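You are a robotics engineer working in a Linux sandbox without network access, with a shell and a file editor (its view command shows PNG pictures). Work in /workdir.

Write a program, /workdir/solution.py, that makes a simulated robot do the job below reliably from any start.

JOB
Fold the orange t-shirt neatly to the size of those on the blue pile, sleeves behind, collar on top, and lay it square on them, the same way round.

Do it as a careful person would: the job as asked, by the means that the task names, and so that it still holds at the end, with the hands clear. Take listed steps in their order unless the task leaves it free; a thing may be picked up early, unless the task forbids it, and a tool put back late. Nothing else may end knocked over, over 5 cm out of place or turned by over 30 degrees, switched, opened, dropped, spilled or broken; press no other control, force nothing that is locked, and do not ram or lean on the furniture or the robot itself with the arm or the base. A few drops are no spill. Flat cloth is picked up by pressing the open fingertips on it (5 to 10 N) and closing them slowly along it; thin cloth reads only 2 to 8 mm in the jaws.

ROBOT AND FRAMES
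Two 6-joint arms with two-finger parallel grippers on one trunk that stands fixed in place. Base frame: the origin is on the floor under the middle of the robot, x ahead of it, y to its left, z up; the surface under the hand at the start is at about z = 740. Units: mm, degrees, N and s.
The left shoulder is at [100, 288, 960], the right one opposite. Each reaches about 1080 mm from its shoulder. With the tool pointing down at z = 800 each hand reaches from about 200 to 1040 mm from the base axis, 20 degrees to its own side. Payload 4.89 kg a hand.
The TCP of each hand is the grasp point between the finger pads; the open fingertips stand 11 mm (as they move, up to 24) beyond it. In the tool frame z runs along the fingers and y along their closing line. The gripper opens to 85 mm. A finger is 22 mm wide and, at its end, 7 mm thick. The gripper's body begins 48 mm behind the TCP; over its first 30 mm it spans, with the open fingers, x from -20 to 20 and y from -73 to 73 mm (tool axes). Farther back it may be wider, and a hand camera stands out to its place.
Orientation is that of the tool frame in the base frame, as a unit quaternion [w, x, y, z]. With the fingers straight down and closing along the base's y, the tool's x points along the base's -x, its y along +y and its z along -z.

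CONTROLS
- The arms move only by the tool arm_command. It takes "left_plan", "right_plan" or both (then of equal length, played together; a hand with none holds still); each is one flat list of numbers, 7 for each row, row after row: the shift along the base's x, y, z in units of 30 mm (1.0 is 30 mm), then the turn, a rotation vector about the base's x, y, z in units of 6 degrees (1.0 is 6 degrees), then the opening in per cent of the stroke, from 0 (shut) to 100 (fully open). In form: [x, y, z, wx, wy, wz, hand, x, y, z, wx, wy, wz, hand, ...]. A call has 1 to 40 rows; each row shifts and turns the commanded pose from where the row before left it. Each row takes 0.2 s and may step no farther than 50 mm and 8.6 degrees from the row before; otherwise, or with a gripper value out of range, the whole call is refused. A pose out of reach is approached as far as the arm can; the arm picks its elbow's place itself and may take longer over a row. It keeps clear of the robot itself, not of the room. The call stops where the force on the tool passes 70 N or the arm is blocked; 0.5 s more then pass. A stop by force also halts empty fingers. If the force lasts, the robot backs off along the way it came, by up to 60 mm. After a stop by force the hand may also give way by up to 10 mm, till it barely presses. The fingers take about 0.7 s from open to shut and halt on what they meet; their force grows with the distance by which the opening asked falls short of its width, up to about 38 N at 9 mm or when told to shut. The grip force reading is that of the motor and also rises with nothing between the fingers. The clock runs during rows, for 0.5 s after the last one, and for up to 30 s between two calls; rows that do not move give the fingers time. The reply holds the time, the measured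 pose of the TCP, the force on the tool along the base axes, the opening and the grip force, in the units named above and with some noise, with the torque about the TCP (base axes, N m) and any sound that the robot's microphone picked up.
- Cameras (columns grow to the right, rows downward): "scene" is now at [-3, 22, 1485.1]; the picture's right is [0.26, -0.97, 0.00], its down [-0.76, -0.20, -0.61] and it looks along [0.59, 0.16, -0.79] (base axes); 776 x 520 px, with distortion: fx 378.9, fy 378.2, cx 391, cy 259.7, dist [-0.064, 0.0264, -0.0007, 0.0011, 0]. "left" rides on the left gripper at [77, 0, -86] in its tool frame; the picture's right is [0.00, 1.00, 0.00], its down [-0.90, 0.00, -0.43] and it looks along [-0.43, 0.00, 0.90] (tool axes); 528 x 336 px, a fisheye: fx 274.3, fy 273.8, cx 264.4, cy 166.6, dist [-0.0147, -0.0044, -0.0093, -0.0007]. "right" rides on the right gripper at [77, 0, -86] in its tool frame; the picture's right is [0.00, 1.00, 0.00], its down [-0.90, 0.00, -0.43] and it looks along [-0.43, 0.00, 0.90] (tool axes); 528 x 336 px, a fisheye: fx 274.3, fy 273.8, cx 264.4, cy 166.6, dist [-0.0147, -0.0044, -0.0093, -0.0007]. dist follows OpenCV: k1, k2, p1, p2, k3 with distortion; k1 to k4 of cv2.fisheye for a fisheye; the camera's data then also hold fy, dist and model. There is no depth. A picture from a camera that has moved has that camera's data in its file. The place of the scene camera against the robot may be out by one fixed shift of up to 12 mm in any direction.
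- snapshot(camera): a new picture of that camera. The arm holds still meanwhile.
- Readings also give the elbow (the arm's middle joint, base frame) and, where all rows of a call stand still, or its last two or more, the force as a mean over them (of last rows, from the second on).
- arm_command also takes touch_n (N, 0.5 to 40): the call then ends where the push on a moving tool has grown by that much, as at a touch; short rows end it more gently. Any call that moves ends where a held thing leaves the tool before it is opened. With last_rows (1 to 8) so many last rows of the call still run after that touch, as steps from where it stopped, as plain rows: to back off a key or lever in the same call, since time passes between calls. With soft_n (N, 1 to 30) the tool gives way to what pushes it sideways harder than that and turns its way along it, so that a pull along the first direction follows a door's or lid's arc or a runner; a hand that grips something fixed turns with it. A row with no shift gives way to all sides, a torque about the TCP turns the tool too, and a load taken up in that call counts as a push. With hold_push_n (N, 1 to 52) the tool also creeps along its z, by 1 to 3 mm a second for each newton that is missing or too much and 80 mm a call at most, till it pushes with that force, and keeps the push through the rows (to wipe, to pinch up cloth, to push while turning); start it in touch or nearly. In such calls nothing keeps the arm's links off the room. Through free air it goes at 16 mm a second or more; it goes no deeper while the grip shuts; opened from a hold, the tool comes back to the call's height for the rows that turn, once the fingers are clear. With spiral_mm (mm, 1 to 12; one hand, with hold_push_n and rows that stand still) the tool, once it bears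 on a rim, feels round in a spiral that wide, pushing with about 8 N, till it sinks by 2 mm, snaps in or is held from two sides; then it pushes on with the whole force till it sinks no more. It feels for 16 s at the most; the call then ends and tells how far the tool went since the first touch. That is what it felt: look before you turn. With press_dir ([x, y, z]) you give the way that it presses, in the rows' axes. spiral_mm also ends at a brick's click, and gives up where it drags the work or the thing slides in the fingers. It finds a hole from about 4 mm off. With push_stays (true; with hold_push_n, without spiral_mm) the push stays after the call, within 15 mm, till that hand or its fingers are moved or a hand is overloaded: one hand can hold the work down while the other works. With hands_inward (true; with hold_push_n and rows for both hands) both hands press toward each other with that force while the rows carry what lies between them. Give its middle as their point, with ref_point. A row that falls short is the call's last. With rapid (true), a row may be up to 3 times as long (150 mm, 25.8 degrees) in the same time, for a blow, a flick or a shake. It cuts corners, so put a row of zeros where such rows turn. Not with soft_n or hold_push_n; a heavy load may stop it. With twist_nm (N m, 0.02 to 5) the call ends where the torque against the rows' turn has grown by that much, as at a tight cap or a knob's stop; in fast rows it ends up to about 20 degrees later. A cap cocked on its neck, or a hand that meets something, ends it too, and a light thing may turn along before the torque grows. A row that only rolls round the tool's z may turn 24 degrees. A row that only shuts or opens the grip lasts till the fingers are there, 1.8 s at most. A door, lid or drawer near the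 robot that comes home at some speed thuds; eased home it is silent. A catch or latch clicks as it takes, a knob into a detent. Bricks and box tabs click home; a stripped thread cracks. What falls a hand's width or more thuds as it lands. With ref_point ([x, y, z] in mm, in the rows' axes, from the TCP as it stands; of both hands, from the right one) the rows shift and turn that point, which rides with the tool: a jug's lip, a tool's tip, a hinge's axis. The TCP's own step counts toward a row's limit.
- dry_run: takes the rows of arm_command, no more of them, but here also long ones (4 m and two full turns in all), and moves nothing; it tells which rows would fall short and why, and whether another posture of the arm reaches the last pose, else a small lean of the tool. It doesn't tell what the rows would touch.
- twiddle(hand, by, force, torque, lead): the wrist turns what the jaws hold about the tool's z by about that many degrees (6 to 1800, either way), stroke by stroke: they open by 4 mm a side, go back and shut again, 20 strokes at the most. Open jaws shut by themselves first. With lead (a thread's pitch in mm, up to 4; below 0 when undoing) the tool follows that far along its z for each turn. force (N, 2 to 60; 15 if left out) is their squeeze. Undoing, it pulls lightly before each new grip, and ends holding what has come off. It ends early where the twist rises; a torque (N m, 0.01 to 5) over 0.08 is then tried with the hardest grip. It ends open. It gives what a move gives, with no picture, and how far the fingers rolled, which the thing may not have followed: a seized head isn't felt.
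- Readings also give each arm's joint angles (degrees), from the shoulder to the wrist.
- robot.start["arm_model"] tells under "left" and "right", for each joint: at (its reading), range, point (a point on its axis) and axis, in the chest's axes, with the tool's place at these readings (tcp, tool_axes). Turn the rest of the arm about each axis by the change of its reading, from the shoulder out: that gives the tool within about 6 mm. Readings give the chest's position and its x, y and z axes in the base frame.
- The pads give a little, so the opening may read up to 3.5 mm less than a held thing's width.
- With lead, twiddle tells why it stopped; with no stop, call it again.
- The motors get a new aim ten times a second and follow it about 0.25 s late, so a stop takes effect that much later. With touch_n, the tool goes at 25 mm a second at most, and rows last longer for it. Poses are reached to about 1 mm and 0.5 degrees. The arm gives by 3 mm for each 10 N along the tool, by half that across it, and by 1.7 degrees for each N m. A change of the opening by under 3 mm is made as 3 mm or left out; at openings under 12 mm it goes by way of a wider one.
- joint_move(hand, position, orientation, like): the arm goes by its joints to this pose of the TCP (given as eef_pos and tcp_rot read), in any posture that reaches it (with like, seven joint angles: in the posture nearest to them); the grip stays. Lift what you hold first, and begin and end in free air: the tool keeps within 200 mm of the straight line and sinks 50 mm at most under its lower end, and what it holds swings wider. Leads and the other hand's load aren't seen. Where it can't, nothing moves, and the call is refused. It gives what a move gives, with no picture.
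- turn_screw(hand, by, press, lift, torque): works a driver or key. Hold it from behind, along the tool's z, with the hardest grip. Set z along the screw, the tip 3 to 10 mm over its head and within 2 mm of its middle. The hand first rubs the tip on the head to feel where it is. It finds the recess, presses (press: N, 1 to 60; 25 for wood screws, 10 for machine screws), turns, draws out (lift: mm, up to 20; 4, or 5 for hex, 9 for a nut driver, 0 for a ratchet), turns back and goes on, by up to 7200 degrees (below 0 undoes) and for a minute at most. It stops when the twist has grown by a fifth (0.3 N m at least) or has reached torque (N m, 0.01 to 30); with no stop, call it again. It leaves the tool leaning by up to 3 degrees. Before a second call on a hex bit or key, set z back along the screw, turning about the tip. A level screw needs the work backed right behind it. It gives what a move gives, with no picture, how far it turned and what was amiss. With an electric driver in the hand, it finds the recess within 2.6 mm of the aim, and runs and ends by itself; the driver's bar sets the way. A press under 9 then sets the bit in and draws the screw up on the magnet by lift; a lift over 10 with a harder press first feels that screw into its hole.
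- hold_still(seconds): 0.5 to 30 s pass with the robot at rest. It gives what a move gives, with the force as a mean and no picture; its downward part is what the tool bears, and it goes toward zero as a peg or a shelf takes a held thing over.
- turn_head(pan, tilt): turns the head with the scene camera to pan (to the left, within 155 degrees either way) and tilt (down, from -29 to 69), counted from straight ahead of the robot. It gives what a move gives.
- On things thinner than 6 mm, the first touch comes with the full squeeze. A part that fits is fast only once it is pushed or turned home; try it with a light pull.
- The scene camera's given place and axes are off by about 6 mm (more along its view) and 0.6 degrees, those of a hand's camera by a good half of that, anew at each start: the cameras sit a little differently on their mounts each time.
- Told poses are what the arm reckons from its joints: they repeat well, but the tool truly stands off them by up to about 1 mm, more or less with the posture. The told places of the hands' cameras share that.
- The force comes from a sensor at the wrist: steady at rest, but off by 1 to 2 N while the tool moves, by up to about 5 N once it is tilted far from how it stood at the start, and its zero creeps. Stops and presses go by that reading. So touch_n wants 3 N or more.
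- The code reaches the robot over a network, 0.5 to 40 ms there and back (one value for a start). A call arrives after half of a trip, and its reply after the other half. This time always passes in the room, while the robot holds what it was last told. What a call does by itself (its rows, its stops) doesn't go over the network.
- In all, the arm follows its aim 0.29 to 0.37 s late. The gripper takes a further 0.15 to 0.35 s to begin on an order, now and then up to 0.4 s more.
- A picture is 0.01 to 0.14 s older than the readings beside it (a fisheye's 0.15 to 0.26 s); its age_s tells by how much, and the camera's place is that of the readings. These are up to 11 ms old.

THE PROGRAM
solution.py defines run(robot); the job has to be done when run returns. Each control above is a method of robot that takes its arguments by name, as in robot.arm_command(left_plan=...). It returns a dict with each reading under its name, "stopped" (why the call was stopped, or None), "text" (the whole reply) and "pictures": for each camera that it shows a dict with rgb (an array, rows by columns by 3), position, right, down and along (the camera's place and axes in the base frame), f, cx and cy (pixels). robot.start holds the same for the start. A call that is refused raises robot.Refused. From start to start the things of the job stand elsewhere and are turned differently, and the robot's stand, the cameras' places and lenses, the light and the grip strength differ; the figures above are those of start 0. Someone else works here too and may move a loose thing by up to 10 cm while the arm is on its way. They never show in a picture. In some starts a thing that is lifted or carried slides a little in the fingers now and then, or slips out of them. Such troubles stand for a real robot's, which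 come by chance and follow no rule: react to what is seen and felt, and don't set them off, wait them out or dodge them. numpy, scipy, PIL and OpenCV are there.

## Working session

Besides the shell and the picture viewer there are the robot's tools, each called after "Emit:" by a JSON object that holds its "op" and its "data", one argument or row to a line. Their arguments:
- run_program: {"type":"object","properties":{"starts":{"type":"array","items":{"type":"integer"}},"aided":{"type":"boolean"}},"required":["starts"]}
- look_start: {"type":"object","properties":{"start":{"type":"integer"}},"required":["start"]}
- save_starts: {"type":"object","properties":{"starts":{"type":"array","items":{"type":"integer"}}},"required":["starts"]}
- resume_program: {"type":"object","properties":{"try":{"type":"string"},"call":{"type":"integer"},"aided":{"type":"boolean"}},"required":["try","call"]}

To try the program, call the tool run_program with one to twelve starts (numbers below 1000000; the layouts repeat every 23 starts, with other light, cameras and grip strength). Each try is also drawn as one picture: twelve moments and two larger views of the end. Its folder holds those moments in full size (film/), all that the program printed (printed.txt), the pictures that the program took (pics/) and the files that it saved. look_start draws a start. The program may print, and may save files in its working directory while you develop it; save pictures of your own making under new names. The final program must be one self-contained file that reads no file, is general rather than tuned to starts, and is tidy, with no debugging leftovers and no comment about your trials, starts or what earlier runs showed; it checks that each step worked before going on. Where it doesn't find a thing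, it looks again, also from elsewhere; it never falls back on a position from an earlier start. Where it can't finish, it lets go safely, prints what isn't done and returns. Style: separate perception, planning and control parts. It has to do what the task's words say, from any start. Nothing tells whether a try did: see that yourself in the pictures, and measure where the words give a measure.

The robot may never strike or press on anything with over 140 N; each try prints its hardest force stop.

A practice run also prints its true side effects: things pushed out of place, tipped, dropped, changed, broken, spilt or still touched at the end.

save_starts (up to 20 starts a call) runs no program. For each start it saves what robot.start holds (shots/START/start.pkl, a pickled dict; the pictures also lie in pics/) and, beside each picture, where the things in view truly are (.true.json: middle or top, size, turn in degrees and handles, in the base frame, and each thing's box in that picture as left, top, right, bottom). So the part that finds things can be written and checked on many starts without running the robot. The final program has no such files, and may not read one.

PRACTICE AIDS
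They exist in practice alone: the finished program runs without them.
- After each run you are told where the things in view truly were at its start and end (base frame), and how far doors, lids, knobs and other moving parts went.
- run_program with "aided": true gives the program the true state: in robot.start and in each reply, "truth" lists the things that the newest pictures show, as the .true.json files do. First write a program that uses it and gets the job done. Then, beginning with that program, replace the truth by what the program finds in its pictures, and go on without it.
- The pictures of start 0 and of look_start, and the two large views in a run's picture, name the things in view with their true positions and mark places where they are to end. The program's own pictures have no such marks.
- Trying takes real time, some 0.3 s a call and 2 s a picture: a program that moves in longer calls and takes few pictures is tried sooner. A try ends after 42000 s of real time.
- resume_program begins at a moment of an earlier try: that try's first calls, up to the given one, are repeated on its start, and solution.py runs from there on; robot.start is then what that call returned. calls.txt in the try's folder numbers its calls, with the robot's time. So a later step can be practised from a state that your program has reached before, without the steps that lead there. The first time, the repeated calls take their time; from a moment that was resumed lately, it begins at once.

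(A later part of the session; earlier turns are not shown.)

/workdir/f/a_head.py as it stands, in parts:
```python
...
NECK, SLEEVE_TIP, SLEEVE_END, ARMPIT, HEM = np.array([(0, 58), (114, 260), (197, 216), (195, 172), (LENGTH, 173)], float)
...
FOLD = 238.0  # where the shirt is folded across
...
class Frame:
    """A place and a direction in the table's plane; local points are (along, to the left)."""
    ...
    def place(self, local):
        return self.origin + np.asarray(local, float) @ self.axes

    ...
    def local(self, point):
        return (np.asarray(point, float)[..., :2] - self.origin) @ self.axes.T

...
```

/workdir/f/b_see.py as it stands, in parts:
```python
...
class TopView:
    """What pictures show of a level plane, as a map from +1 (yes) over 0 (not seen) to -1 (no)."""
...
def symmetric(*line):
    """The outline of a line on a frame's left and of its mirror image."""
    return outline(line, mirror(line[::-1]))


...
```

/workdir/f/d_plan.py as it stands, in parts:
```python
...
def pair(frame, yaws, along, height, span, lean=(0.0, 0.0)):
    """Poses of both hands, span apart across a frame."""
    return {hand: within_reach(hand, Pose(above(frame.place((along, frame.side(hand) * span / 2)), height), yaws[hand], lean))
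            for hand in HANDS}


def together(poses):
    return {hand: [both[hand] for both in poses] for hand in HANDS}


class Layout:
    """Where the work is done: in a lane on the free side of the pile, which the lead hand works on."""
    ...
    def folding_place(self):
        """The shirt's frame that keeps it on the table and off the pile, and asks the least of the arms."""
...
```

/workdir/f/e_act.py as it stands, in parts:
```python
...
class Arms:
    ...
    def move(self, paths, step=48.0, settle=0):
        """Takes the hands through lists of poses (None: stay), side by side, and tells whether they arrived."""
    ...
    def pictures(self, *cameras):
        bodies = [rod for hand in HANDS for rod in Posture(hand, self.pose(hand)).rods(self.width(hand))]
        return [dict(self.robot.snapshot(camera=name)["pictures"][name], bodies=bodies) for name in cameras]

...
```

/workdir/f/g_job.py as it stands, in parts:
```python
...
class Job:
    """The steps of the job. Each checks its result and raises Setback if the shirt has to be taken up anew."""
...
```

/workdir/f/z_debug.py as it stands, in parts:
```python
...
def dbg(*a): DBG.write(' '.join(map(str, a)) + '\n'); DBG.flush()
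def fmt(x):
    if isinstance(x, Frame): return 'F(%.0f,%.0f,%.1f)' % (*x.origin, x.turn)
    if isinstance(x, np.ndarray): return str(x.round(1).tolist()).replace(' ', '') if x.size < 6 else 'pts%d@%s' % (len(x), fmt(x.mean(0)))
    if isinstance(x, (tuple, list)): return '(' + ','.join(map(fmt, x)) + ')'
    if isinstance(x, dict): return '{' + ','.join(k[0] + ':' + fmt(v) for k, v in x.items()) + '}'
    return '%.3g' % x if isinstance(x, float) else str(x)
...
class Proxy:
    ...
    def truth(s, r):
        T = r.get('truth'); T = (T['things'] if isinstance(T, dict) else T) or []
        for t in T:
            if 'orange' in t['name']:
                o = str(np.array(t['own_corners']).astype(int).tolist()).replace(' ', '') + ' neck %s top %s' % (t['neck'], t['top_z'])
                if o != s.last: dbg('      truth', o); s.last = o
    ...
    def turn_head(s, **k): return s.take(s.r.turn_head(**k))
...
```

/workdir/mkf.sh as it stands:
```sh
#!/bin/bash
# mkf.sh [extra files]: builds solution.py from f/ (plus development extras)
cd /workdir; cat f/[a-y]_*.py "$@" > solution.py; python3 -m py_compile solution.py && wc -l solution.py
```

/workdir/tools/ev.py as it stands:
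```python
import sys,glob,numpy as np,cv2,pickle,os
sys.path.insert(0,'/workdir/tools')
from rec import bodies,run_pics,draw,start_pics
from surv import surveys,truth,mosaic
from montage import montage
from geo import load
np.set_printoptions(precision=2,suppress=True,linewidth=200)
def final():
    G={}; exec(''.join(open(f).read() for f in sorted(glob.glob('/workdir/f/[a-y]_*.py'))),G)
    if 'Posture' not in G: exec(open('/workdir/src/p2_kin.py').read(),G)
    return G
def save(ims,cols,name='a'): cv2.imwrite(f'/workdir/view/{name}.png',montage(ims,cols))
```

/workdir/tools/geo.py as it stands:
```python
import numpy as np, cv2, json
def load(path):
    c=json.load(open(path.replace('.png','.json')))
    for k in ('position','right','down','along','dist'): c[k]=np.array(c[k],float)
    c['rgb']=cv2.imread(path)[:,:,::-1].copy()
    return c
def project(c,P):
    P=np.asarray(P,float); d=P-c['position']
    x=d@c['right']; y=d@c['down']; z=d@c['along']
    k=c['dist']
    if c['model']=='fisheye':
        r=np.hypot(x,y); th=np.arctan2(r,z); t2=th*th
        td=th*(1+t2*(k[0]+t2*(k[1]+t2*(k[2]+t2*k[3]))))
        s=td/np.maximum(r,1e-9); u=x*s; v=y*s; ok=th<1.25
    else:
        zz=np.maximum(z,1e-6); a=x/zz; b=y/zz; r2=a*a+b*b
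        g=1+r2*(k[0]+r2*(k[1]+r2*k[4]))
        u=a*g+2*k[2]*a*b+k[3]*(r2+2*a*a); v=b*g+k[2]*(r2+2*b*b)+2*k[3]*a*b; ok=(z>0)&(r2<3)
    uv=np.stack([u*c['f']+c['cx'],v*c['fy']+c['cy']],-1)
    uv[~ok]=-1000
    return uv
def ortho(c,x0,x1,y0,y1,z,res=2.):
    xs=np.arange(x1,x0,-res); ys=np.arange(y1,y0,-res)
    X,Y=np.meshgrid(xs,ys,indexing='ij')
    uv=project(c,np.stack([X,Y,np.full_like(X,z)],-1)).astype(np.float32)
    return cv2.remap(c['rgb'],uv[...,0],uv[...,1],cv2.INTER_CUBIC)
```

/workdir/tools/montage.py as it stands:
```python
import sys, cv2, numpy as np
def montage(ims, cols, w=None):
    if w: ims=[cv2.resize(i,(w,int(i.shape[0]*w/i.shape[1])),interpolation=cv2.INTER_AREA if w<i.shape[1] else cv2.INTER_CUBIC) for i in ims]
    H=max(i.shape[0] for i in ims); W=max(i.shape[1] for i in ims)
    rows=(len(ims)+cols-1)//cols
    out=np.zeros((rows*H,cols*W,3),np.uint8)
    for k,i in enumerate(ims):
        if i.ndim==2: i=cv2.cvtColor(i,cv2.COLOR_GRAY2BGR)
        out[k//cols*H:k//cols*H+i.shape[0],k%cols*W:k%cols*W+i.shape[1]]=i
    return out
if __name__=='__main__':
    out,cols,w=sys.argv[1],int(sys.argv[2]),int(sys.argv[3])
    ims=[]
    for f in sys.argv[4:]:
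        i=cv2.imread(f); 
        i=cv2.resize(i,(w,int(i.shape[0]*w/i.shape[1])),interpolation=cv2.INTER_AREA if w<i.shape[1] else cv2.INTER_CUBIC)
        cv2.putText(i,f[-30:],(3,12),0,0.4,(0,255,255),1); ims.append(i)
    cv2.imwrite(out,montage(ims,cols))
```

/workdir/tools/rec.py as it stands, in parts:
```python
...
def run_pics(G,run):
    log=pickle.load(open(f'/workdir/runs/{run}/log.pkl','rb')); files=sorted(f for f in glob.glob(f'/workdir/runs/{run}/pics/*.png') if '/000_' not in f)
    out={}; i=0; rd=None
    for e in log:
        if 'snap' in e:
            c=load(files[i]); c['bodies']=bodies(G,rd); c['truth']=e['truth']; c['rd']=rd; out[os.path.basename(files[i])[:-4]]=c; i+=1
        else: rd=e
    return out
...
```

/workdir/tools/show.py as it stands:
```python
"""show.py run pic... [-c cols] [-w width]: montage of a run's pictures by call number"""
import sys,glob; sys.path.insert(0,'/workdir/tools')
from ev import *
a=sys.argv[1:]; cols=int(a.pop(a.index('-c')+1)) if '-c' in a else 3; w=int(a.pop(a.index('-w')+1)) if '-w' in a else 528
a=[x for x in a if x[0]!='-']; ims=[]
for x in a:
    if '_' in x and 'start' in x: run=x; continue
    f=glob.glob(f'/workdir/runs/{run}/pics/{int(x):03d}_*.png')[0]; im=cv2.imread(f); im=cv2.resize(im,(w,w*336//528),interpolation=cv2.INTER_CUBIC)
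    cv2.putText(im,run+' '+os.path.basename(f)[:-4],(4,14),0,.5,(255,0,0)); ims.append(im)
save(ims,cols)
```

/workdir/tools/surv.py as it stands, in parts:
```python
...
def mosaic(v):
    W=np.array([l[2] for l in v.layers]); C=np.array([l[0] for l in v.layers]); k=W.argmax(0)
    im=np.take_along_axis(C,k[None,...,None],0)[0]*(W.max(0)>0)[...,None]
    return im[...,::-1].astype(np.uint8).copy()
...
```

View /workdir/view/a.png

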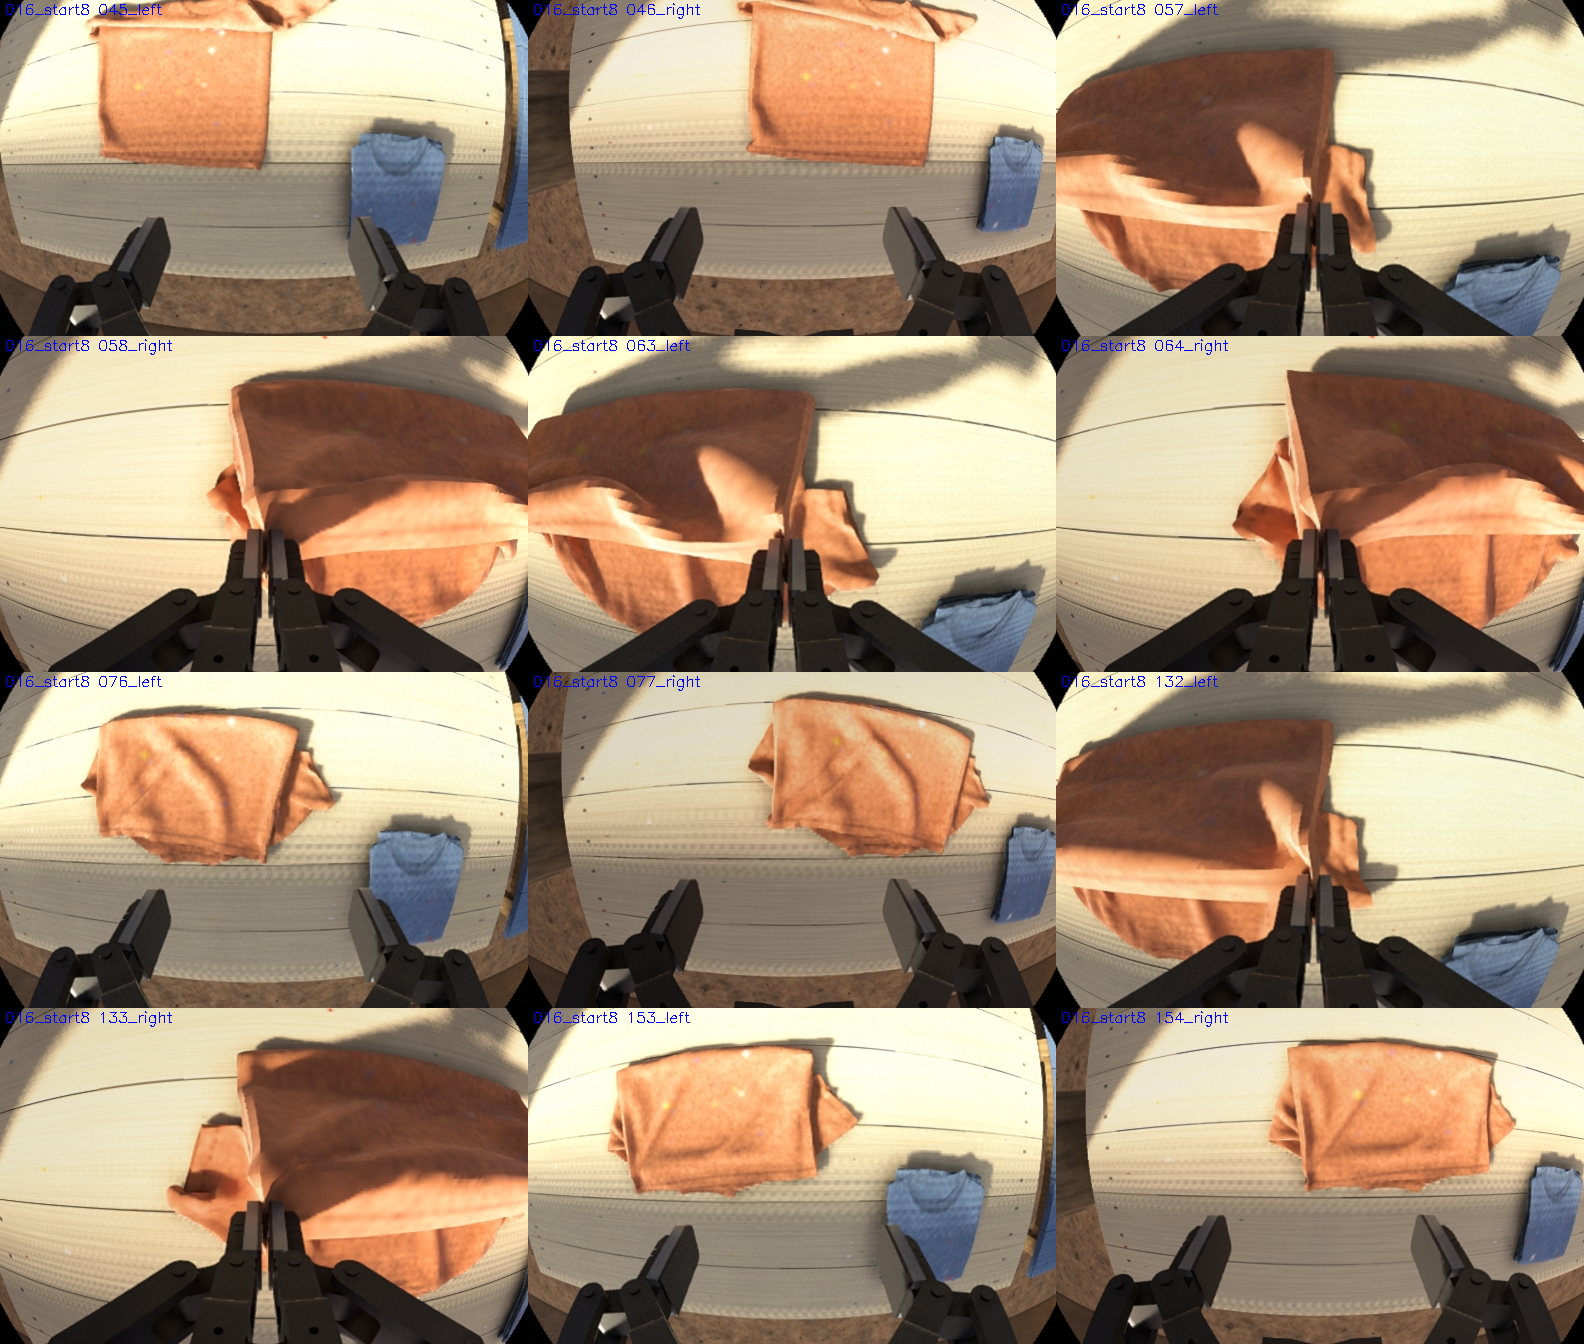

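```bash
cd /workdir && cat runs/016_start13/debug.txt | cut -c1-230 | sed -n 20,140p; ls runs/016_start13/pics | grep png | tr '\n' ' '
```

```text
#19 take_opposite_corner/pinch t25.9 W470  | [571,396,760] y-90 l0 F[-0.1,-0.4,-0.2] w6.5 | [534,-7,742] y81 l0 F[0.6,-0.1,1.1] w40.0
#20 take_opposite_corner/pinch t27.4 W513  | [571,396,760] y-90 l0 F[-0.1,-0.5,-0.2] w6.5 | [534,-6,743] y81 l0 F[-0.6,0.7,5.9] w4.0
#21 lay/hang t29.7 W572  | [798,268,1110] y-90 l0 F[0.0,-0.6,-0.7] w6.5 | [797,-137,1106] y90 l3 F[-0.1,0.4,-0.4] w4.0
#22 lay/hang t30.6 W592  | [797,281,1110] y-90 l0 F[-0.1,-1.3,-0.4] w6.5 | [798,-148,1110] y90 l3 F[0.0,0.8,-0.5] w4.0
#23 lay/hang t31.5 W611  | [797,293,1110] y-90 l0 F[-0.8,-1.7,-0.9] w6.5 | [797,-160,1110] y90 l0 F[0.5,1.0,-0.1] w4.0
#24 take_sleeves/lay t34.9 W684  | [428,293,754] y-90 l0 F[0.7,-0.8,0.2] w6.5 | [429,-161,754] y90 l0 F[0.6,0.6,0.3] w4.0
#25 take_sleeves/release t37.0 W741  | [429,293,754] y-90 l0 F[0.7,-0.5,0.3] w6.5 | [420,-170,864] y90 l0 F[0.0,-0.5,-0.4] w24.1
#26 take_sleeves/look t38.9 W799  | [428,293,754] y-90 l0 F[0.3,-1.1,0.5] w6.5 | [635,-8,1139] y-0 l11 F[-0.5,-0.2,-0.1] w85.3
      truth [[698,311,751],[757,-26,742],[424,-179,757],[434,285,745]] neck [564.0, 67.0, 746.0] top 774.0
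      find_skirt (F(267,55,370.3),0.781)
      find_sleeves {l:([428.4,293.5],[0.0,1.0]),r:([428.7,-161.3],[-0.0,-1.0])}
#28 take_sleeves/pinch t41.0 W865  | [428,293,754] y-90 l0 F[0.3,-0.8,0.6] w6.5 | [429,-144,822] y90 l0 F[0.3,0.0,0.6] w40.0
      aim [428.7,-144.3] [-7.1,-14.3]
#30 take_sleeves/pinch t42.7 W915  | [428,293,754] y-90 l0 F[0.4,-0.4,0.7] w6.5 | [422,-159,743] y90 l0 F[0.4,0.1,3.3] w40.0
#31 take_sleeves/pinch t44.3 W976  | [428,293,754] y-90 l0 F[0.5,-0.6,0.7] w6.5 | [424,-158,744] y90 l0 F[2.4,0.6,8.3] w3.6
#32 lay/hang t46.3 W1036  | [368,286,1149] y-90 l0 F[-0.5,-1.0,-0.7] w6.5 | [366,-153,1147] y90 l1 F[0.3,0.3,-0.6] w3.6
#33 lay/hang t47.2 W1058  | [367,299,1150] y-90 l0 F[-0.1,-1.6,-0.4] w6.5 | [367,-166,1150] y90 l0 F[-0.1,0.9,-0.2] w3.6
#34 take_hem/lay t50.9 W1158  | [778,298,755] y-90 l0 F[-0.4,-0.5,-0.2] w6.5 | [777,-166,754] y90 l0 F[-0.2,0.7,0.3] w3.6
#35 take_hem/release t53.4 W1223  | [786,307,864] y-90 l0 F[-0.2,-0.8,-0.5] w24.5 | [786,-175,864] y90 l0 F[-0.1,-0.3,-0.7] w23.8
#36 take_hem/look t55.2 W1229  | [593,201,1117] y0 l13 F[-0.7,-0.6,-0.3] w85.3 | [593,-69,1117] y-0 l13 F[-0.3,-0.4,0.2] w85.3
      truth [[510,314,742],[443,-28,749],[795,-172,751],[775,292,745]] neck [676.0, 73.0, 751.0] top 772.0
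      find_skirt (F(929,60,170.4),0.81)
#39 take_hem/pinch t57.8 W1239  | [509,297,822] y-10 l0 F[-0.1,-0.5,0.1] w31.3 | [454,-27,822] y-10 l0 F[0.3,0.1,0.6] w31.0
      aim [508.3,297.7] [10.4,1.3]
      aim [453.7,-26.7] [3.3,1.5]
#42 take_hem/pinch t59.5 W1264  | [519,300,743] y-9 l0 F[-0.3,0.7,4.9] w31.3 | [457,-24,742] y-10 l0 F[-0.4,-0.8,4.5] w31.0
#43 take_hem/pinch t61.0 W1307  | [520,299,743] y-9 l0 F[-0.3,-2.3,3.9] w2.9 | [458,-24,743] y-10 l0 F[1.1,2.2,5.2] w2.5
      folding_place F(448,66,0.0)
#44 fold_in_half/hang t63.5 W1374  | [396,223,1248] y-0 l0 F[0.0,-0.5,-0.5] w2.9 | [397,-91,1248] y0 l0 F[0.1,0.6,-0.4] w2.5
#45 fold_in_half/hang t64.3 W1395  | [398,227,1250] y0 l0 F[-0.2,-1.1,-0.6] w2.9 | [398,-93,1250] y0 l1 F[0.1,0.6,-0.4] w2.5
#46 fold_in_half/hang t65.2 W1415  | [398,231,1250] y0 l0 F[-0.1,-1.9,-0.6] w2.9 | [398,-99,1250] y-0 l0 F[0.2,1.6,-0.1] w2.5
#47 fold_in_half t68.4 W1501  | [772,231,940] y-0 l0 F[-0.4,-1.6,-0.5] w2.9 | [773,-99,940] y0 l0 F[0.0,1.0,-0.1] w2.5
#48 fold_in_half t70.5 W1558  | [572,232,855] y-0 l16 F[-0.4,-1.3,-0.2] w2.9 | [572,-99,856] y-0 l16 F[-0.7,1.0,0.6] w2.5
      truth [[559,232,857],[559,-99,864],[585,-162,741],[628,281,741]] neck [477.0, 84.0, 745.0] top 874.0
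      find_shoulders (F(477,94,-10.0),0.699)
#51 fold_in_half t72.6 W1618  | [542,250,754] y-10 l0 F[-0.1,-2.0,0.3] w2.9 | [484,-75,754] y-10 l0 F[0.7,0.6,0.7] w2.5
#52 fold_in_half/release t74.9 W1652  | [538,262,864] y-10 l0 F[-0.2,-0.2,-0.2] w24.1 | [477,-85,863] y-10 l0 F[0.1,0.0,-0.6] w24.5
      seam_depth 0.00404
#53 fold_in_half/look t77.0 W1657  | [630,208,1066] y-0 l13 F[-1.0,-0.2,-0.1] w85.3 | [630,-61,1067] y0 l13 F[-0.8,0.0,0.1] w85.3
      truth [[522,261,742],[471,-80,748],[579,-167,741],[628,281,741]] neck [472.0, 85.0, 742.0] top 772.0
      find_halved (F(479,80,-6.0),0.454)
#56 fold_sides/pinch t78.7 W1666  | [658,291,822] y-34 l0 F[-0.4,-0.5,0.1] w31.3 | [610,-163,822] y22 l0 F[0.3,-0.1,0.2] w31.0
      aim [657.5,291.1] [-1.7,-2.5]
      aim [609.6,-163.0] [-6.3,15.8]
#59 fold_sides/pinch t80.4 W1691  | [656,288,743] y-34 l0 F[-0.1,0.1,4.3] w31.3 | [604,-148,743] y22 l0 F[0.6,-0.2,2.4] w31.0
#60 fold_sides/pinch t82.0 W1737  | [656,288,744] y-34 l0 F[-1.6,-2.1,6.0] w2.5 | [604,-147,743] y22 l0 F[-0.6,1.2,5.7] w2.5
#61 fold_sides t84.2 W1814  | [622,42,754] y22 l0 F[-0.2,-0.2,0.0] w2.5 | [604,-147,743] y22 l0 F[-0.9,1.6,7.1] w2.5
#62 fold_sides/release t86.5 W1886  | [641,-5,864] y22 l0 F[-0.2,-0.6,-0.3] w24.5 | [604,-147,743] y22 l0 F[-0.7,0.3,5.7] w2.5
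#63 fold_sides t88.1 W1935  | [665,366,1037] y0 l13 F[-0.6,-0.7,0.1] w85.3 | [604,-147,743] y22 l0 F[-1.3,-0.9,7.6] w2.5
#64 fold_sides t90.9 W2009  | [665,365,1037] y0 l13 F[-0.8,-0.7,-0.6] w85.3 | [619,76,759] y-34 l0 F[-0.1,-0.1,0.8] w2.5
#65 fold_sides/release t93.1 W2064  | [665,366,1037] y0 l13 F[-0.5,-0.7,-0.5] w85.3 | [649,118,869] y-34 l0 F[-0.3,0.0,-0.1] w24.5
#66 measure_pile/look t95.0 W2069  | [666,366,1036] y0 l13 F[-0.7,-0.5,-0.1] w85.3 | [751,-334,1037] y-0 l13 F[-0.8,0.1,0.6] w85.3
      truth [[496,115,758],[484,5,761],[599,74,769],[660,110,763]] neck [475.0, 90.0, 742.0] top 787.0
      measure_pile F(715,-334,176.4)
      stacking_place F(718,-294,176.4)
#68 stack/slide_pile t98.3 W2078  | [520,450,1060] y0 l0 F[-0.5,-0.6,-0.5] w85.3 | [706,-479,897] y-93 l21 F[1.0,-0.7,-0.9] w85.3
#69 stack/slide_pile t100.3 W2084  | [520,450,1060] y0 l0 F[-0.1,-0.5,-0.4] w85.3 | [706,-480,738] y-94 l21 F[0.5,-0.5,-0.9] w85.3
#70 stack/slide_pile t102.4 W2092  | [520,450,1060] y0 l0 F[-0.3,-0.6,-0.5] w85.3 | [710,-410,738] y-94 l21 F[0.7,-2.9,1.2] w85.3
#71 stack/slide_pile t103.9 W2096  | [520,450,1060] y0 l0 F[0.5,-0.8,-0.1] w85.3 | [708,-450,897] y-94 l21 F[0.6,-0.8,-1.6] w85.3
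#72 measure_pile/look t106.8 W2104  | [520,450,1060] y0 l0 F[-0.4,-0.8,-0.2] w85.3 | [753,-296,1037] y-0 l13 F[-0.7,-0.6,0.7] w85.3
      measure_pile F(712,-305,180.4)
#74 stack t108.7 W2109  | [643,66,1036] y-0 l13 F[-0.6,-0.3,0.2] w85.3 | [748,-305,1036] y0 l13 F[-0.7,-0.3,0.8] w85.3
      extent (F(597,67,-6.0),[240.6,224.1])
#77 stack/pinch t111.0 W2117  | [723,145,826] y-96 l9 F[-0.3,-0.3,-0.4] w36.7 | [702,-35,826] y84 l9 F[-0.6,-0.4,0.7] w36.4
      aim [722.0,144.2] [-3.4,-3.7]
      aim [703.1,-34.8] [2.1,0.8]
#80 stack/pinch t112.9 W2152  | [718,140,747] y-96 l9 F[-0.7,-0.1,2.1] w36.7 | [706,-35,747] y84 l9 F[-0.5,0.1,2.2] w36.4
#81 stack/pinch t114.4 W2204  | [718,140,750] y-96 l9 F[-2.7,-0.1,9.0] w4.3 | [705,-34,748] y84 l9 F[-2.2,0.0,7.8] w2.9
#82 stack t118.3 W2315  | [863,-209,1043] y-90 l45 F[1.7,-0.8,-0.6] w3.6 | [865,-401,1044] y90 l0 F[0.1,1.0,-0.4] w2.5
      truth [[825,-259,830],[837,-365,823],[800,-342,891],[787,-252,905]] neck [853.0, -281.0, 805.0] top 1055.0
      truth [[828,-260,830],[840,-365,823],[801,-340,891],[789,-254,904]] neck [855.0, -281.0, 805.0] top 1055.0
#85 stack t122.0 W2419  | [606,-210,795] y-89 l1 F[3.9,-1.7,6.4] w3.6 | [606,-402,792] y90 l0 F[1.2,-0.1,3.3] w2.5
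#86 stack/release t126.2 W2508  | [562,-210,901] y-90 l0 F[0.0,-0.7,-0.3] w24.5 | [563,-402,901] y90 l0 F[-0.2,-0.6,0.1] w23.8
#87 inspect t129.6 W2514  | [520,450,1060] y0 l0 F[-0.1,-0.5,-0.1] w24.5 | [748,-305,1076] y-0 l13 F[-0.6,-0.7,0.6] w85.3
      truth [[810,-277,783],[800,-368,783],[691,-377,782],[715,-252,787]] neck [830.0, -283.0, 791.0] top 818.0
      extent (F(709,-310,180.4),[228.8,233.3])
>>> The shirt measures 229 by 233 mm and lies within 14 mm of the pile's edges.
#89 leave/slide_pile t131.7 W2518  | [520,450,1060] y-0 l0 F[0.0,-0.5,-0.3] w24.5 | [711,-158,899] y-90 l21 F[-0.9,0.3,2.0] w85.3
#90 leave/slide_pile t133.8 W2521  | [520,450,1060] y0 l0 F[0.2,-0.6,-0.5] w24.5 | [711,-159,737] y-90 l21 F[-0.6,0.1,2.2] w85.3
#91 leave/slide_pile t135.8 W2539  | [520,450,1060] y0 l0 F[-0.1,-0.6,-0.5] w24.5 | [711,-217,737] y-90 l21 F[-0.4,1.7,2.2] w85.3
#92 leave/slide_pile t137.3 W2543  | [520,450,1060] y-0 l0 F[-0.1,-0.3,-0.4] w24.5 | [711,-177,897] y-90 l20 F[-0.3,0.2,1.3] w85.3
#93 leave t139.2 W2545  | [520,450,1060] y-0 l1 F[-0.1,-0.7,0.3] w24.5 | [520,-450,1059] y-0 l1 F[-0.4,-0.3,0.1] w85.3
000_left.png 000_right.png 000_scene.png 003_left.png 004_right.png 005_scene.png 007_right.png 009_left.png 012_left.png 019_right.png 021_right.png 032_right.png 035_right.png 045_left.png 046_right.png 048_left.png 049_right.png 060_left.png 061_right.png 066_left.png 067_right.png 069_left.png 070_right.png 081_right.png 089_right.png 091_left.png 092_right.png 095_left.png 096_right.png 101_left.png 102_right.png 107_right.png 
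```

View /workdir/runs/016_start13/film.png

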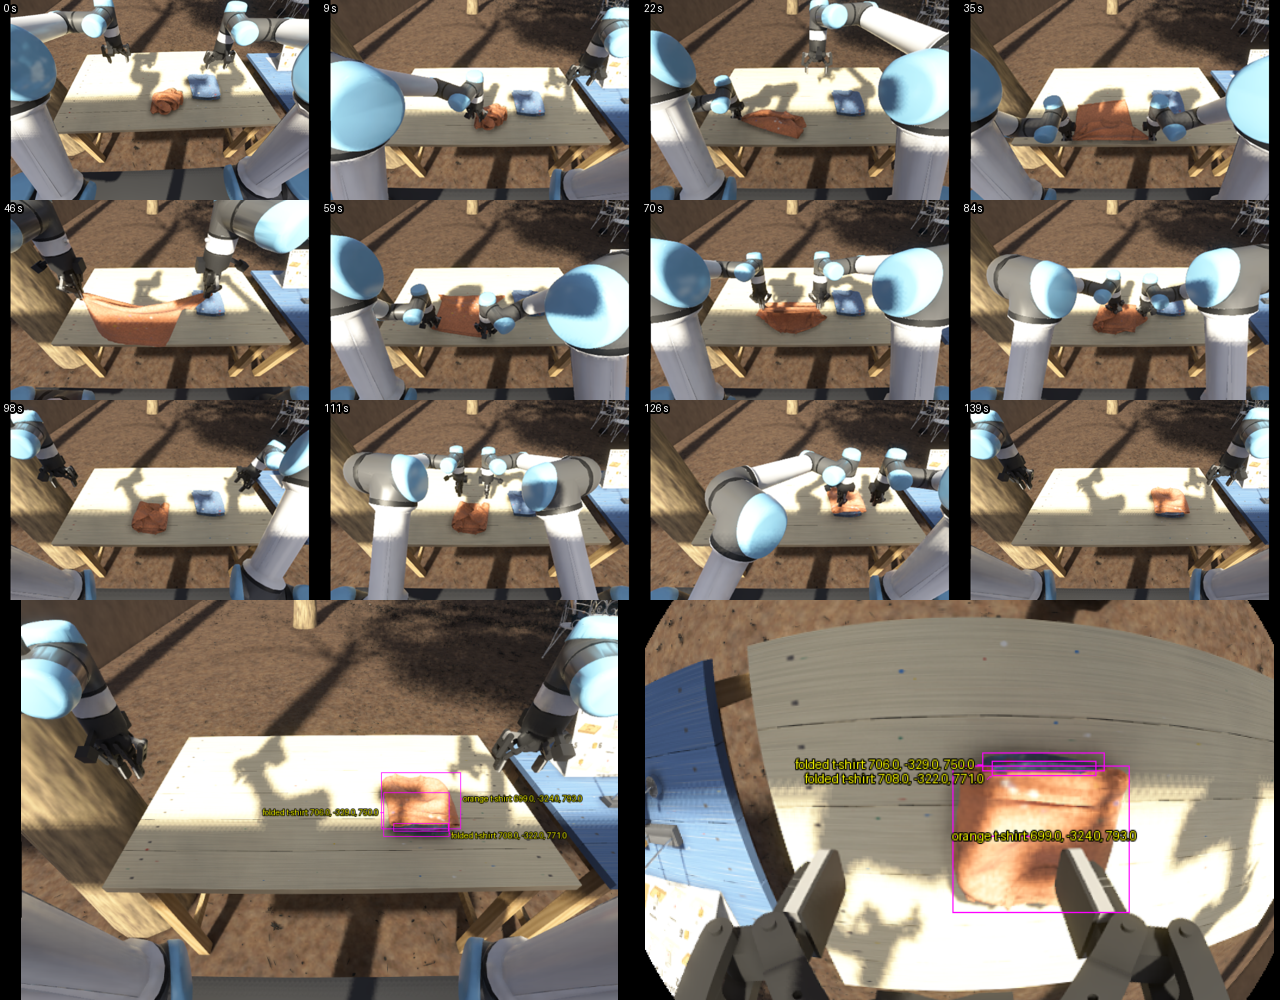

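```bash
cd /workdir && python3 tools/show.py 016_start13 60 61 66 67 91 107 -c 2 -w 792; cat runs/016_start13/printed.txt
```

```text
#88 The shirt measures 229 by 233 mm and lies within 14 mm of the pile's edges.
```

View /workdir/view/a.png

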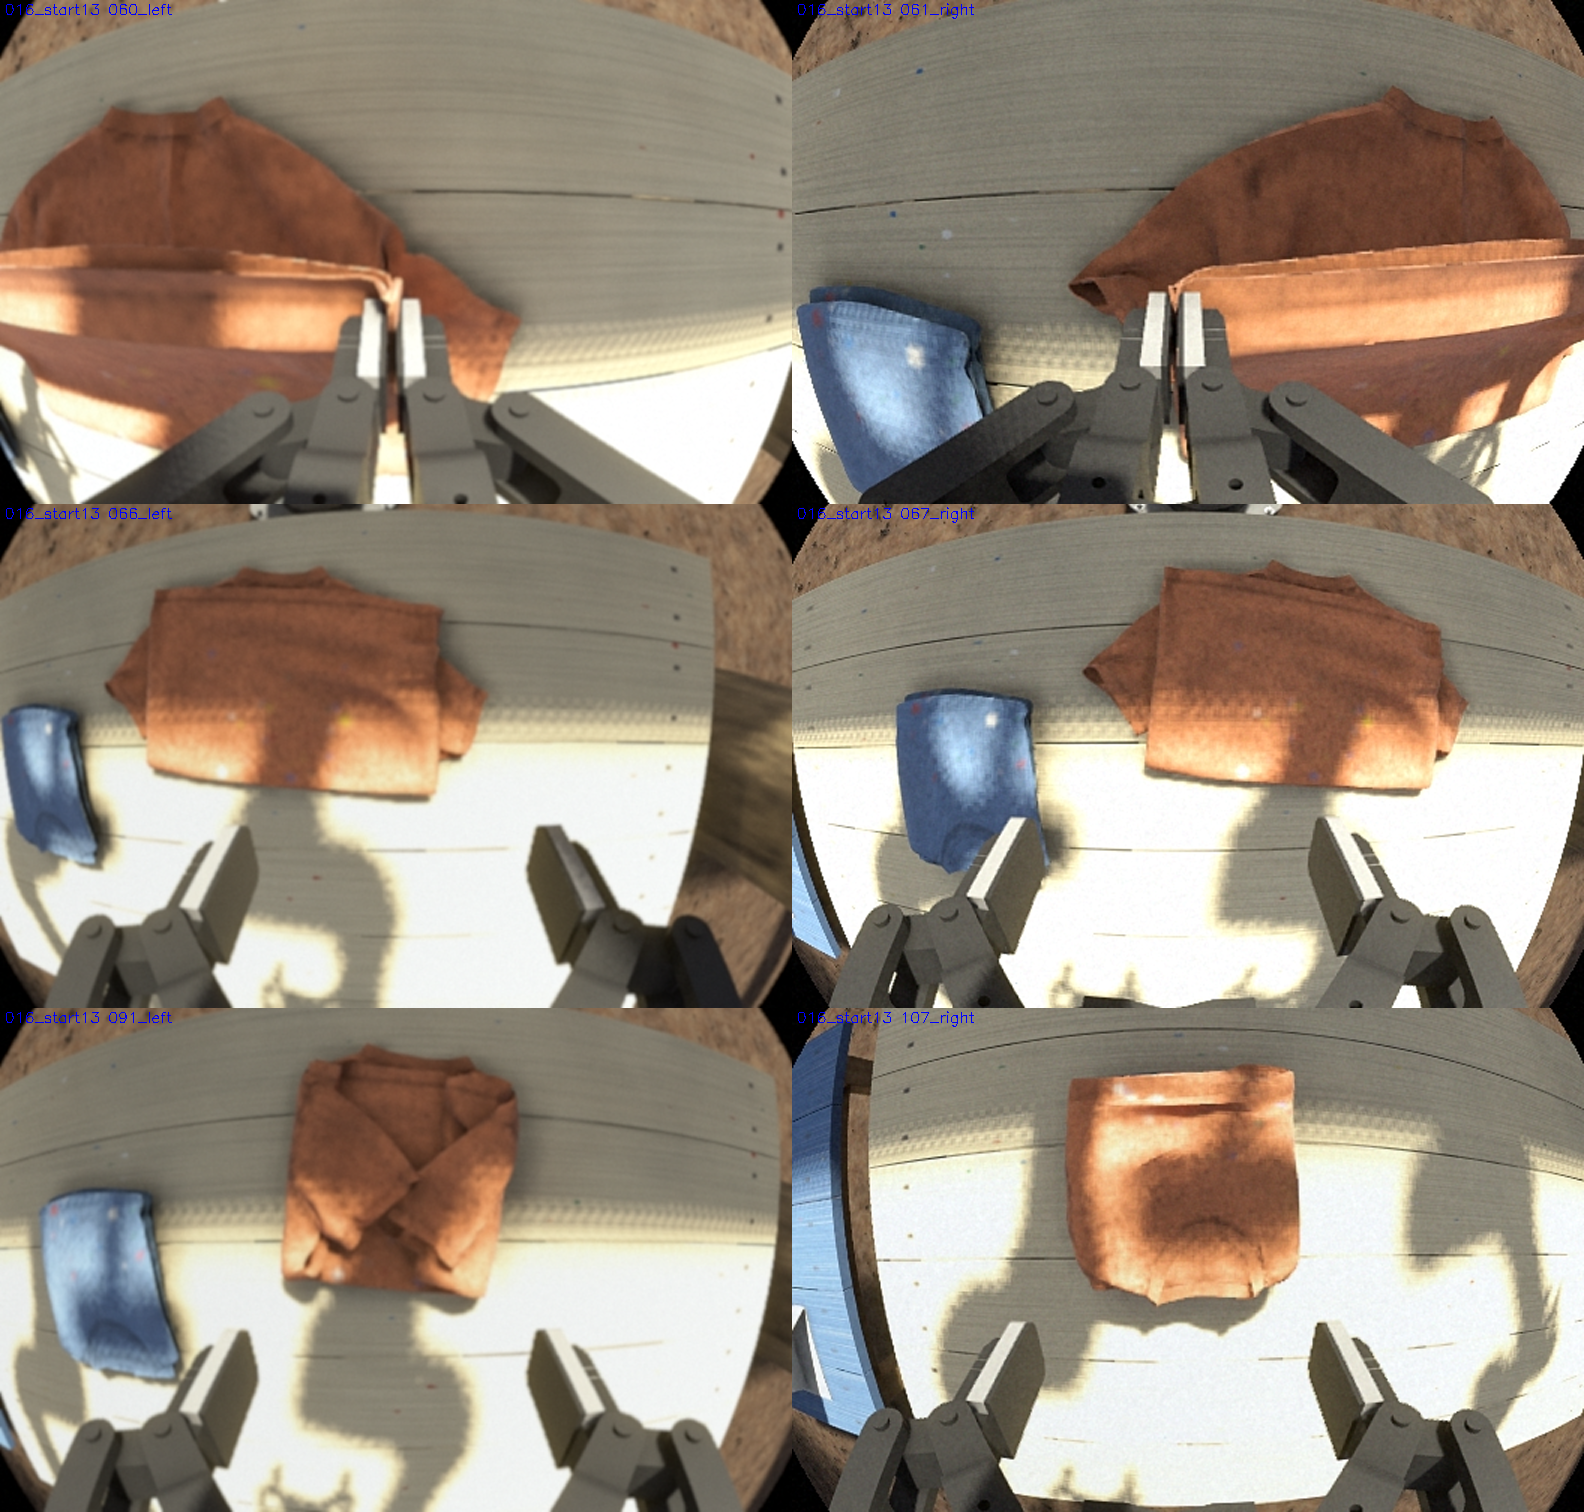

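```bash
cd /workdir && cat tools/rec.py; cat tools/surv.py | head -60; ls src old | head -80
```

```text
"""pictures of a run with the robot's bodies attached"""
import sys,glob,pickle,os,json,numpy as np,cv2
sys.path.insert(0,'/workdir/tools')
from geo import load
def lib(*names):
    G={}; exec(''.join(open(f'/workdir/src/{n}.py').read() for n in names),G); return G
OLD=lib('p0_head','p1_see','p2_kin')
def bodies(G,rd):
    out=[]; G=OLD
    for h in ('left','right'):
        q=rd[h+'_tcp_rot']; R=G['Rotation'].from_quat([*q[1:],q[0]])
        out+=G['Posture'](h,np.array(rd[h+'_eef_pos'])+23*R.apply([0,0,1]),R).rods(rd[h+'_gripper_width'])
    return out
def run_pics(G,run):
    log=pickle.load(open(f'/workdir/runs/{run}/log.pkl','rb')); files=sorted(f for f in glob.glob(f'/workdir/runs/{run}/pics/*.png') if '/000_' not in f)
    out={}; i=0; rd=None
    for e in log:
        if 'snap' in e:
            c=load(files[i]); c['bodies']=bodies(G,rd); c['truth']=e['truth']; c['rd']=rd; out[os.path.basename(files[i])[:-4]]=c; i+=1
        else: rd=e
    return out
def start_pics(G,n):
    s=pickle.load(open(f'/workdir/shots/{n}/start.pkl','rb')); b=bodies(G,s)
    for c in s['pictures'].values(): c['bodies']=b
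    return s
def draw(v,shapes=(),pts=(),label='',layer=None):
    m=v.map
    im=np.dstack([128-100*np.abs(m)+200*np.clip(-m,0,1)*.3,128-100*np.abs(m)+100*np.clip(m,0,1),128-100*np.abs(m)+220*np.clip(m,0,1)]).astype(np.uint8)
    if layer is not None: im=v.layers[layer][0][:,:,::-1].clip(0,255).astype(np.uint8).copy()
    for p in shapes:
        for q in p: cv2.circle(im,tuple(((q-v.corner)/v.cell).round().astype(int)[::-1].tolist()),1,(0,255,0),-1)
    for q in pts: cv2.circle(im,tuple(((np.array(q[:2])-v.corner)/v.cell).round().astype(int)[::-1].tolist()),3,(255,255,255),-1)
    im=im[::-1,::-1].copy(); cv2.putText(im,label,(4,12),0,.42,(0,255,255)); return im
import sys,glob,numpy as np,cv2,pickle
sys.path.insert(0,'/workdir/tools')
from rec import *
from montage import montage
def surveys(G):
    out={}
    for r in sorted(glob.glob('/workdir/runs/01[34]_start*')):
        n=int(r.split('start')[1])
        if n==113: continue
        out[n%23]=list(run_pics(G,r.split('/')[-1]).values())
    return dict(sorted(out.items()))
def mosaic(v):
    W=np.array([l[2] for l in v.layers]); C=np.array([l[0] for l in v.layers]); k=W.argmax(0)
    im=np.take_along_axis(C,k[None,...,None],0)[0]*(W.max(0)>0)[...,None]
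    return im[...,::-1].astype(np.uint8).copy()
if __name__=='__main__':
    G=lib('p0_head','p1_see','p2_kin'); ims=[]
    for n,p in surveys(G).items():
        v=G['TopView'](p[:3],(100,1500,-1000,1000),judge=lambda c,w:(c[...,0]*0,c[...,0]*0+1),height=0,cell=5)
        im=mosaic(v)[::-1,::-1].copy(); cv2.putText(im,str(n),(4,16),0,.6,(0,255,255)); ims.append(im)
    cv2.imwrite('/workdir/view/a.png',montage(ims,4))
def truth(p):
    sh=pl=None
    for c in p:
        T=c['truth']; T=T['things'] if isinstance(T,dict) else T
        for t in T or []:
            if 'orange' in t['name']: sh=t
            elif t['centre'][2]>765: pl=t
    return sh,pl
old:
src_0829

src:
e1.py
e2.py
e3.py
e3lib.py
e4.py
e5.py
exp_base.py
p0_head.py
p1_see.py
p2_kin.py
p3_shirt.py
p5_act.py
r1.py
r2.py
r3.py
r4.py
r5.py
r6.py
s1.py
x_lib.py
x_lib2.py
x_log.py
```

```bash
cd /workdir && cat > /tmp/h1.py <<'E'
import sys; sys.path.insert(0,'/workdir/tools')
from ev import *
G=final(); globals().update({k:v for k,v in G.items() if k[0]!='_'})
ims=[]
def tr(c):
    T=c['truth']; T=T['things'] if isinstance(T,dict) else T
    return [t for t in T if 'orange' in t['name']][0]
for run,keys,guess in (('016_start13',('060_left','061_right'),Frame((448,66),0)),('016_start13',('066_left','067_right'),Frame((477,94),-10)),
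    ('016_start8',('057_left','058_right'),Frame((725,-84),180)),('016_start8',('076_left','077_right'),Frame((725,-124),170.5)),
    ('016_start8',('148_left','149_right'),Frame((725,-84),180)),('016_start8',('153_left','154_right'),Frame((726,-75),184.6))):
    P=run_pics(G,run); pics=[P[k] for k in keys]; c=guess.place((130,0))
    v=TopView(pics,(c[0]-240,c[0]+240,c[1]-330,c[1]+330),None,orange,2,1.25)
    half=keys[0] in('066_left','076_left','153_left')
    f,m=(find_halved if half else find_shoulders)(v,guess)
    sh=symmetric((FOLD,0),(FOLD,173),ARMPIT,SLEEVE_END,SLEEVE_TIP,NECK,(12,0))[0]
    t=tr(pics[0]); im=mosaic(v)
    for q in f.place(sh): cv2.circle(im,tuple(((q-v.corner)/v.cell).round().astype(int)[::-1].tolist()),1,(0,255,0),-1)
    for q in t['own_corners']+[t['neck']]: cv2.circle(im,tuple(((np.array(q[:2])-v.corner)/v.cell).round().astype(int)[::-1].tolist()),3,(255,0,0),-1)
    im=im[::-1,::-1].copy(); cv2.putText(im,'%s %s %.2f'%(run,keys[0],m),(4,12),0,.45,(255,0,0)); ims.append(im)
print(t)
save(ims,2)
E
python3 /tmp/h1.py
```

```text
{'name': 'orange t-shirt', 'centre': [585.0, -91.0, 747.0], 'corners': [[481.0, 85.0, 753.0], [484.0, -273.0, 758.0], [719.0, -242.0, 750.0], [683.0, 92.0, 757.0]], 'top_z': 772.0, 'own_corners': [[712.0, -246.0, 746.0], [681.0, 90.0, 746.0], [603.0, 154.0, 741.0], [625.0, -249.0, 747.0]], 'lies_open': 0.51, 'neck': [715.0, -101.0, 742.0]}
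```

View /workdir/view/a.png

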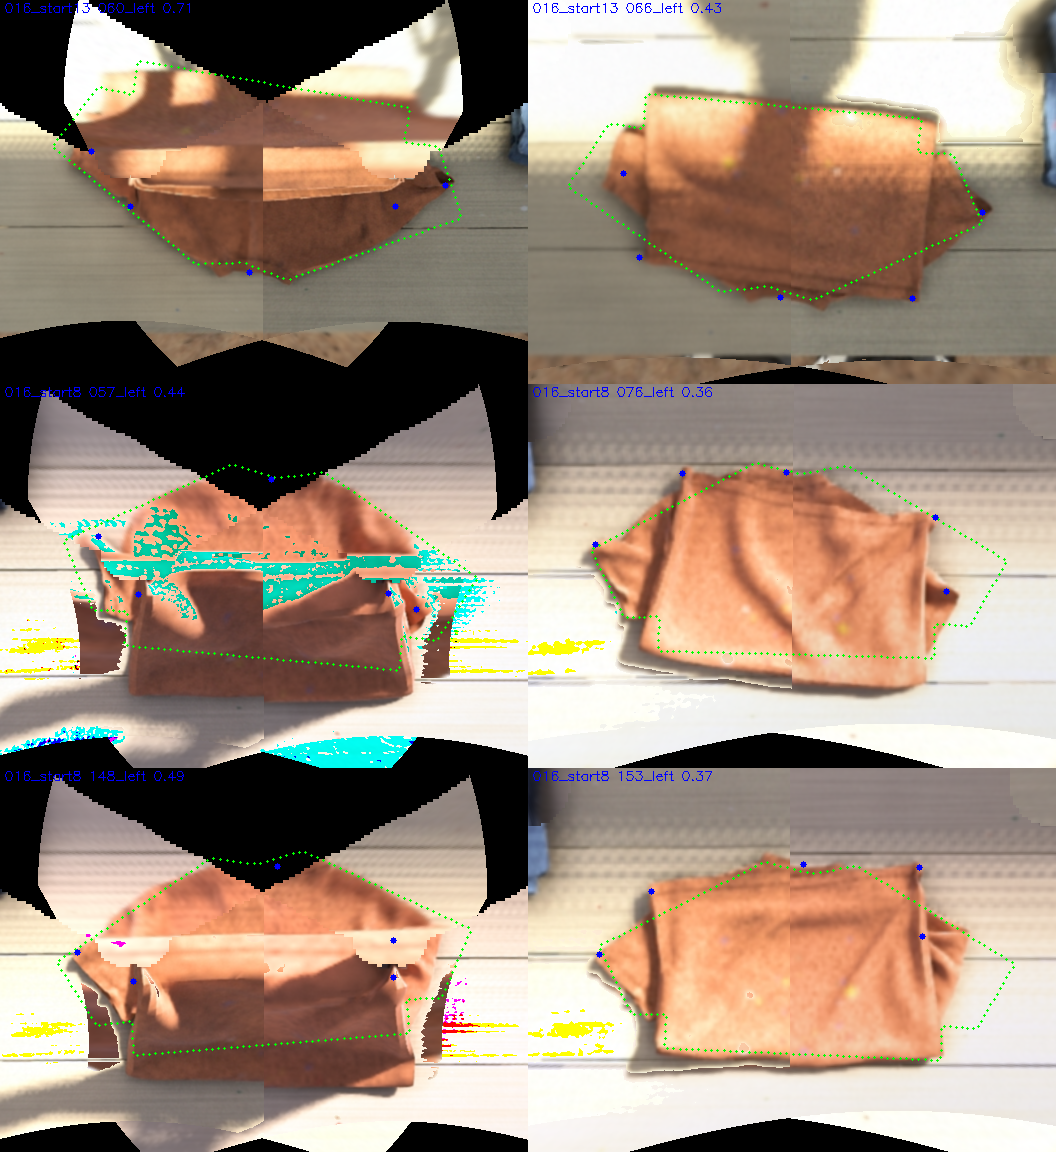

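```bash
cd /workdir && sed -n 36,50p runs/016_start8/calls.txt; echo; sed -n 36,50p runs/016_start13/calls.txt; nproc; free -g | head -2
```

```text
36 54.3 s arm_command
37 54.3 s snapshot
38 54.3 s snapshot
39 56.6 s arm_command
40 56.6 s snapshot
41 56.6 s snapshot
42 58.5 s arm_command
43 60.0 s arm_command
44 62.5 s arm_command
45 65.6 s arm_command
46 67.5 s arm_command
47 67.5 s snapshot
48 67.5 s snapshot
49 69.9 s arm_command
50 73.0 s arm_command

36 55.2 s arm_command
37 55.2 s snapshot
38 55.3 s snapshot
39 57.8 s arm_command
40 57.8 s snapshot
41 57.8 s snapshot
42 59.5 s arm_command
43 61.0 s arm_command
44 63.5 s arm_command
45 64.3 s arm_command
46 65.2 s arm_command
47 68.4 s arm_command
48 70.5 s arm_command
49 70.5 s snapshot
50 70.5 s snapshot
2
               total        used        free      shared  buff/cache   available
Mem:               3           0           3           0           0           3
```

```bash
cd /workdir && mkdir -p x && cat > x/drv.py <<'E'


# ---- resume driver
def state(p, table, pile, lead):
    job = Job(p); job.table = table; job.pile = pile; job.layout = Layout(table, pile, lead); return job
def wrapped(f):
    def run(robot):
        p = Proxy(robot); _print = print
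        globals()['print'] = lambda *a: (_print('#%d' % p.n, *a), dbg('>>>', *a))
        p.log.append({k: v for k, v in robot.start.items() if k != 'pictures'})
        try: f(p)
        finally: pickle.dump(p.log, open('log.pkl', 'wb'))
    return run
def hem_state(p):
    if p.start['left_eef_pos'][1] < 150: job = state(p, (188, 992, -752, 652), Frame((792, 313), -2.2), 'right')
    else: job = state(p, (385, 1190, -700, 700), Frame((715, -334), 176.4), 'left')
    job.hands.twist = {'left': -90.0, 'right': 90.0}
    return job
E
cat > x/v1.py <<'E'
@wrapped
def run(p):
    job = hem_state(p); hands = job.hands; place = job.layout.folding_place()
    hands.turn_head(0, 38)
    yaws, span = hands.yaws(place), 330
    def go(way, step=48, settle=0): hands.move(together([pair(place, yaws, a, h, span) for a, h in way]), step, settle)
    def report(name):
        hands.pictures('scene', 'left', 'right')
        T = p.log[-1]['truth'] or p.log[-3]['truth']; T = T['things'] if isinstance(T, dict) else T
        for t in T:
            if 'orange' in t['name']: print(name, fmt(place.local(t['neck'])), [fmt(place.local(c)) + str(c[2] - 740) for c in t['own_corners'][2:]], t.get('lies_open'))
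    go([(340, 200)], 80)
    for name, a0, way, step in (('base', -50, ((-30, 464), (150, 325), (325, 200)), 48),
                          ('drag', -170, ((-150, 464), (30, 325), (205, 200), (325, 200)), 48),
                          ('fast', -50, ((-30, 464), (150, 325), (325, 200)), 120),
                          ('lowdrag', -170, ((-150, 464), (30, 300), (200, 130), (380, 110), (325, 200)), 48),
                          ('steep', -50, ((-40, 464), (60, 300), (200, 150), (380, 110), (325, 200)), 48)):
        go([(a0, 510)], 80, 3)
        if name in ('base', 'drag'): report('hang')
        go(way, step, 1)
        report(name)
E
./mkf.sh f/z_debug.py x/drv.py x/v1.py; head -8 runs/016_start13/debug.txt | cut -c1-200
```

```text
1240 solution.py
#1 survey/turn_head t1.1 W2  | [674,208,997] y-0 l0 F[0.1,0.0,0.2] w85.3 | [602,-312,991] y0 l0 F[0.1,0.2,-0.1] w85.3
#2 survey/look t3.3 W7  | [655,329,1157] y-0 l13 F[-0.7,-0.7,0.1] w85.3 | [655,-330,1157] y0 l13 F[-0.2,0.1,0.2] w85.3
      truth [[513,-41,742],[581,-88,745],[582,-145,741],[533,28,741]] neck [691.0, -80.0, 749.0] top 828.0
      find_table (398,1.21e+03,-762,648)
      find_pile [711.7,-333.8]
#6 measure_pile/look t5.0 W15  | [655,329,1157] y-0 l13 F[-0.3,-0.6,0.3] w85.3 | [746,-334,1036] y0 l13 F[-0.8,-0.1,0.8] w85.3
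      seam_depth 0.0326
      seam_depth -0.0315
```

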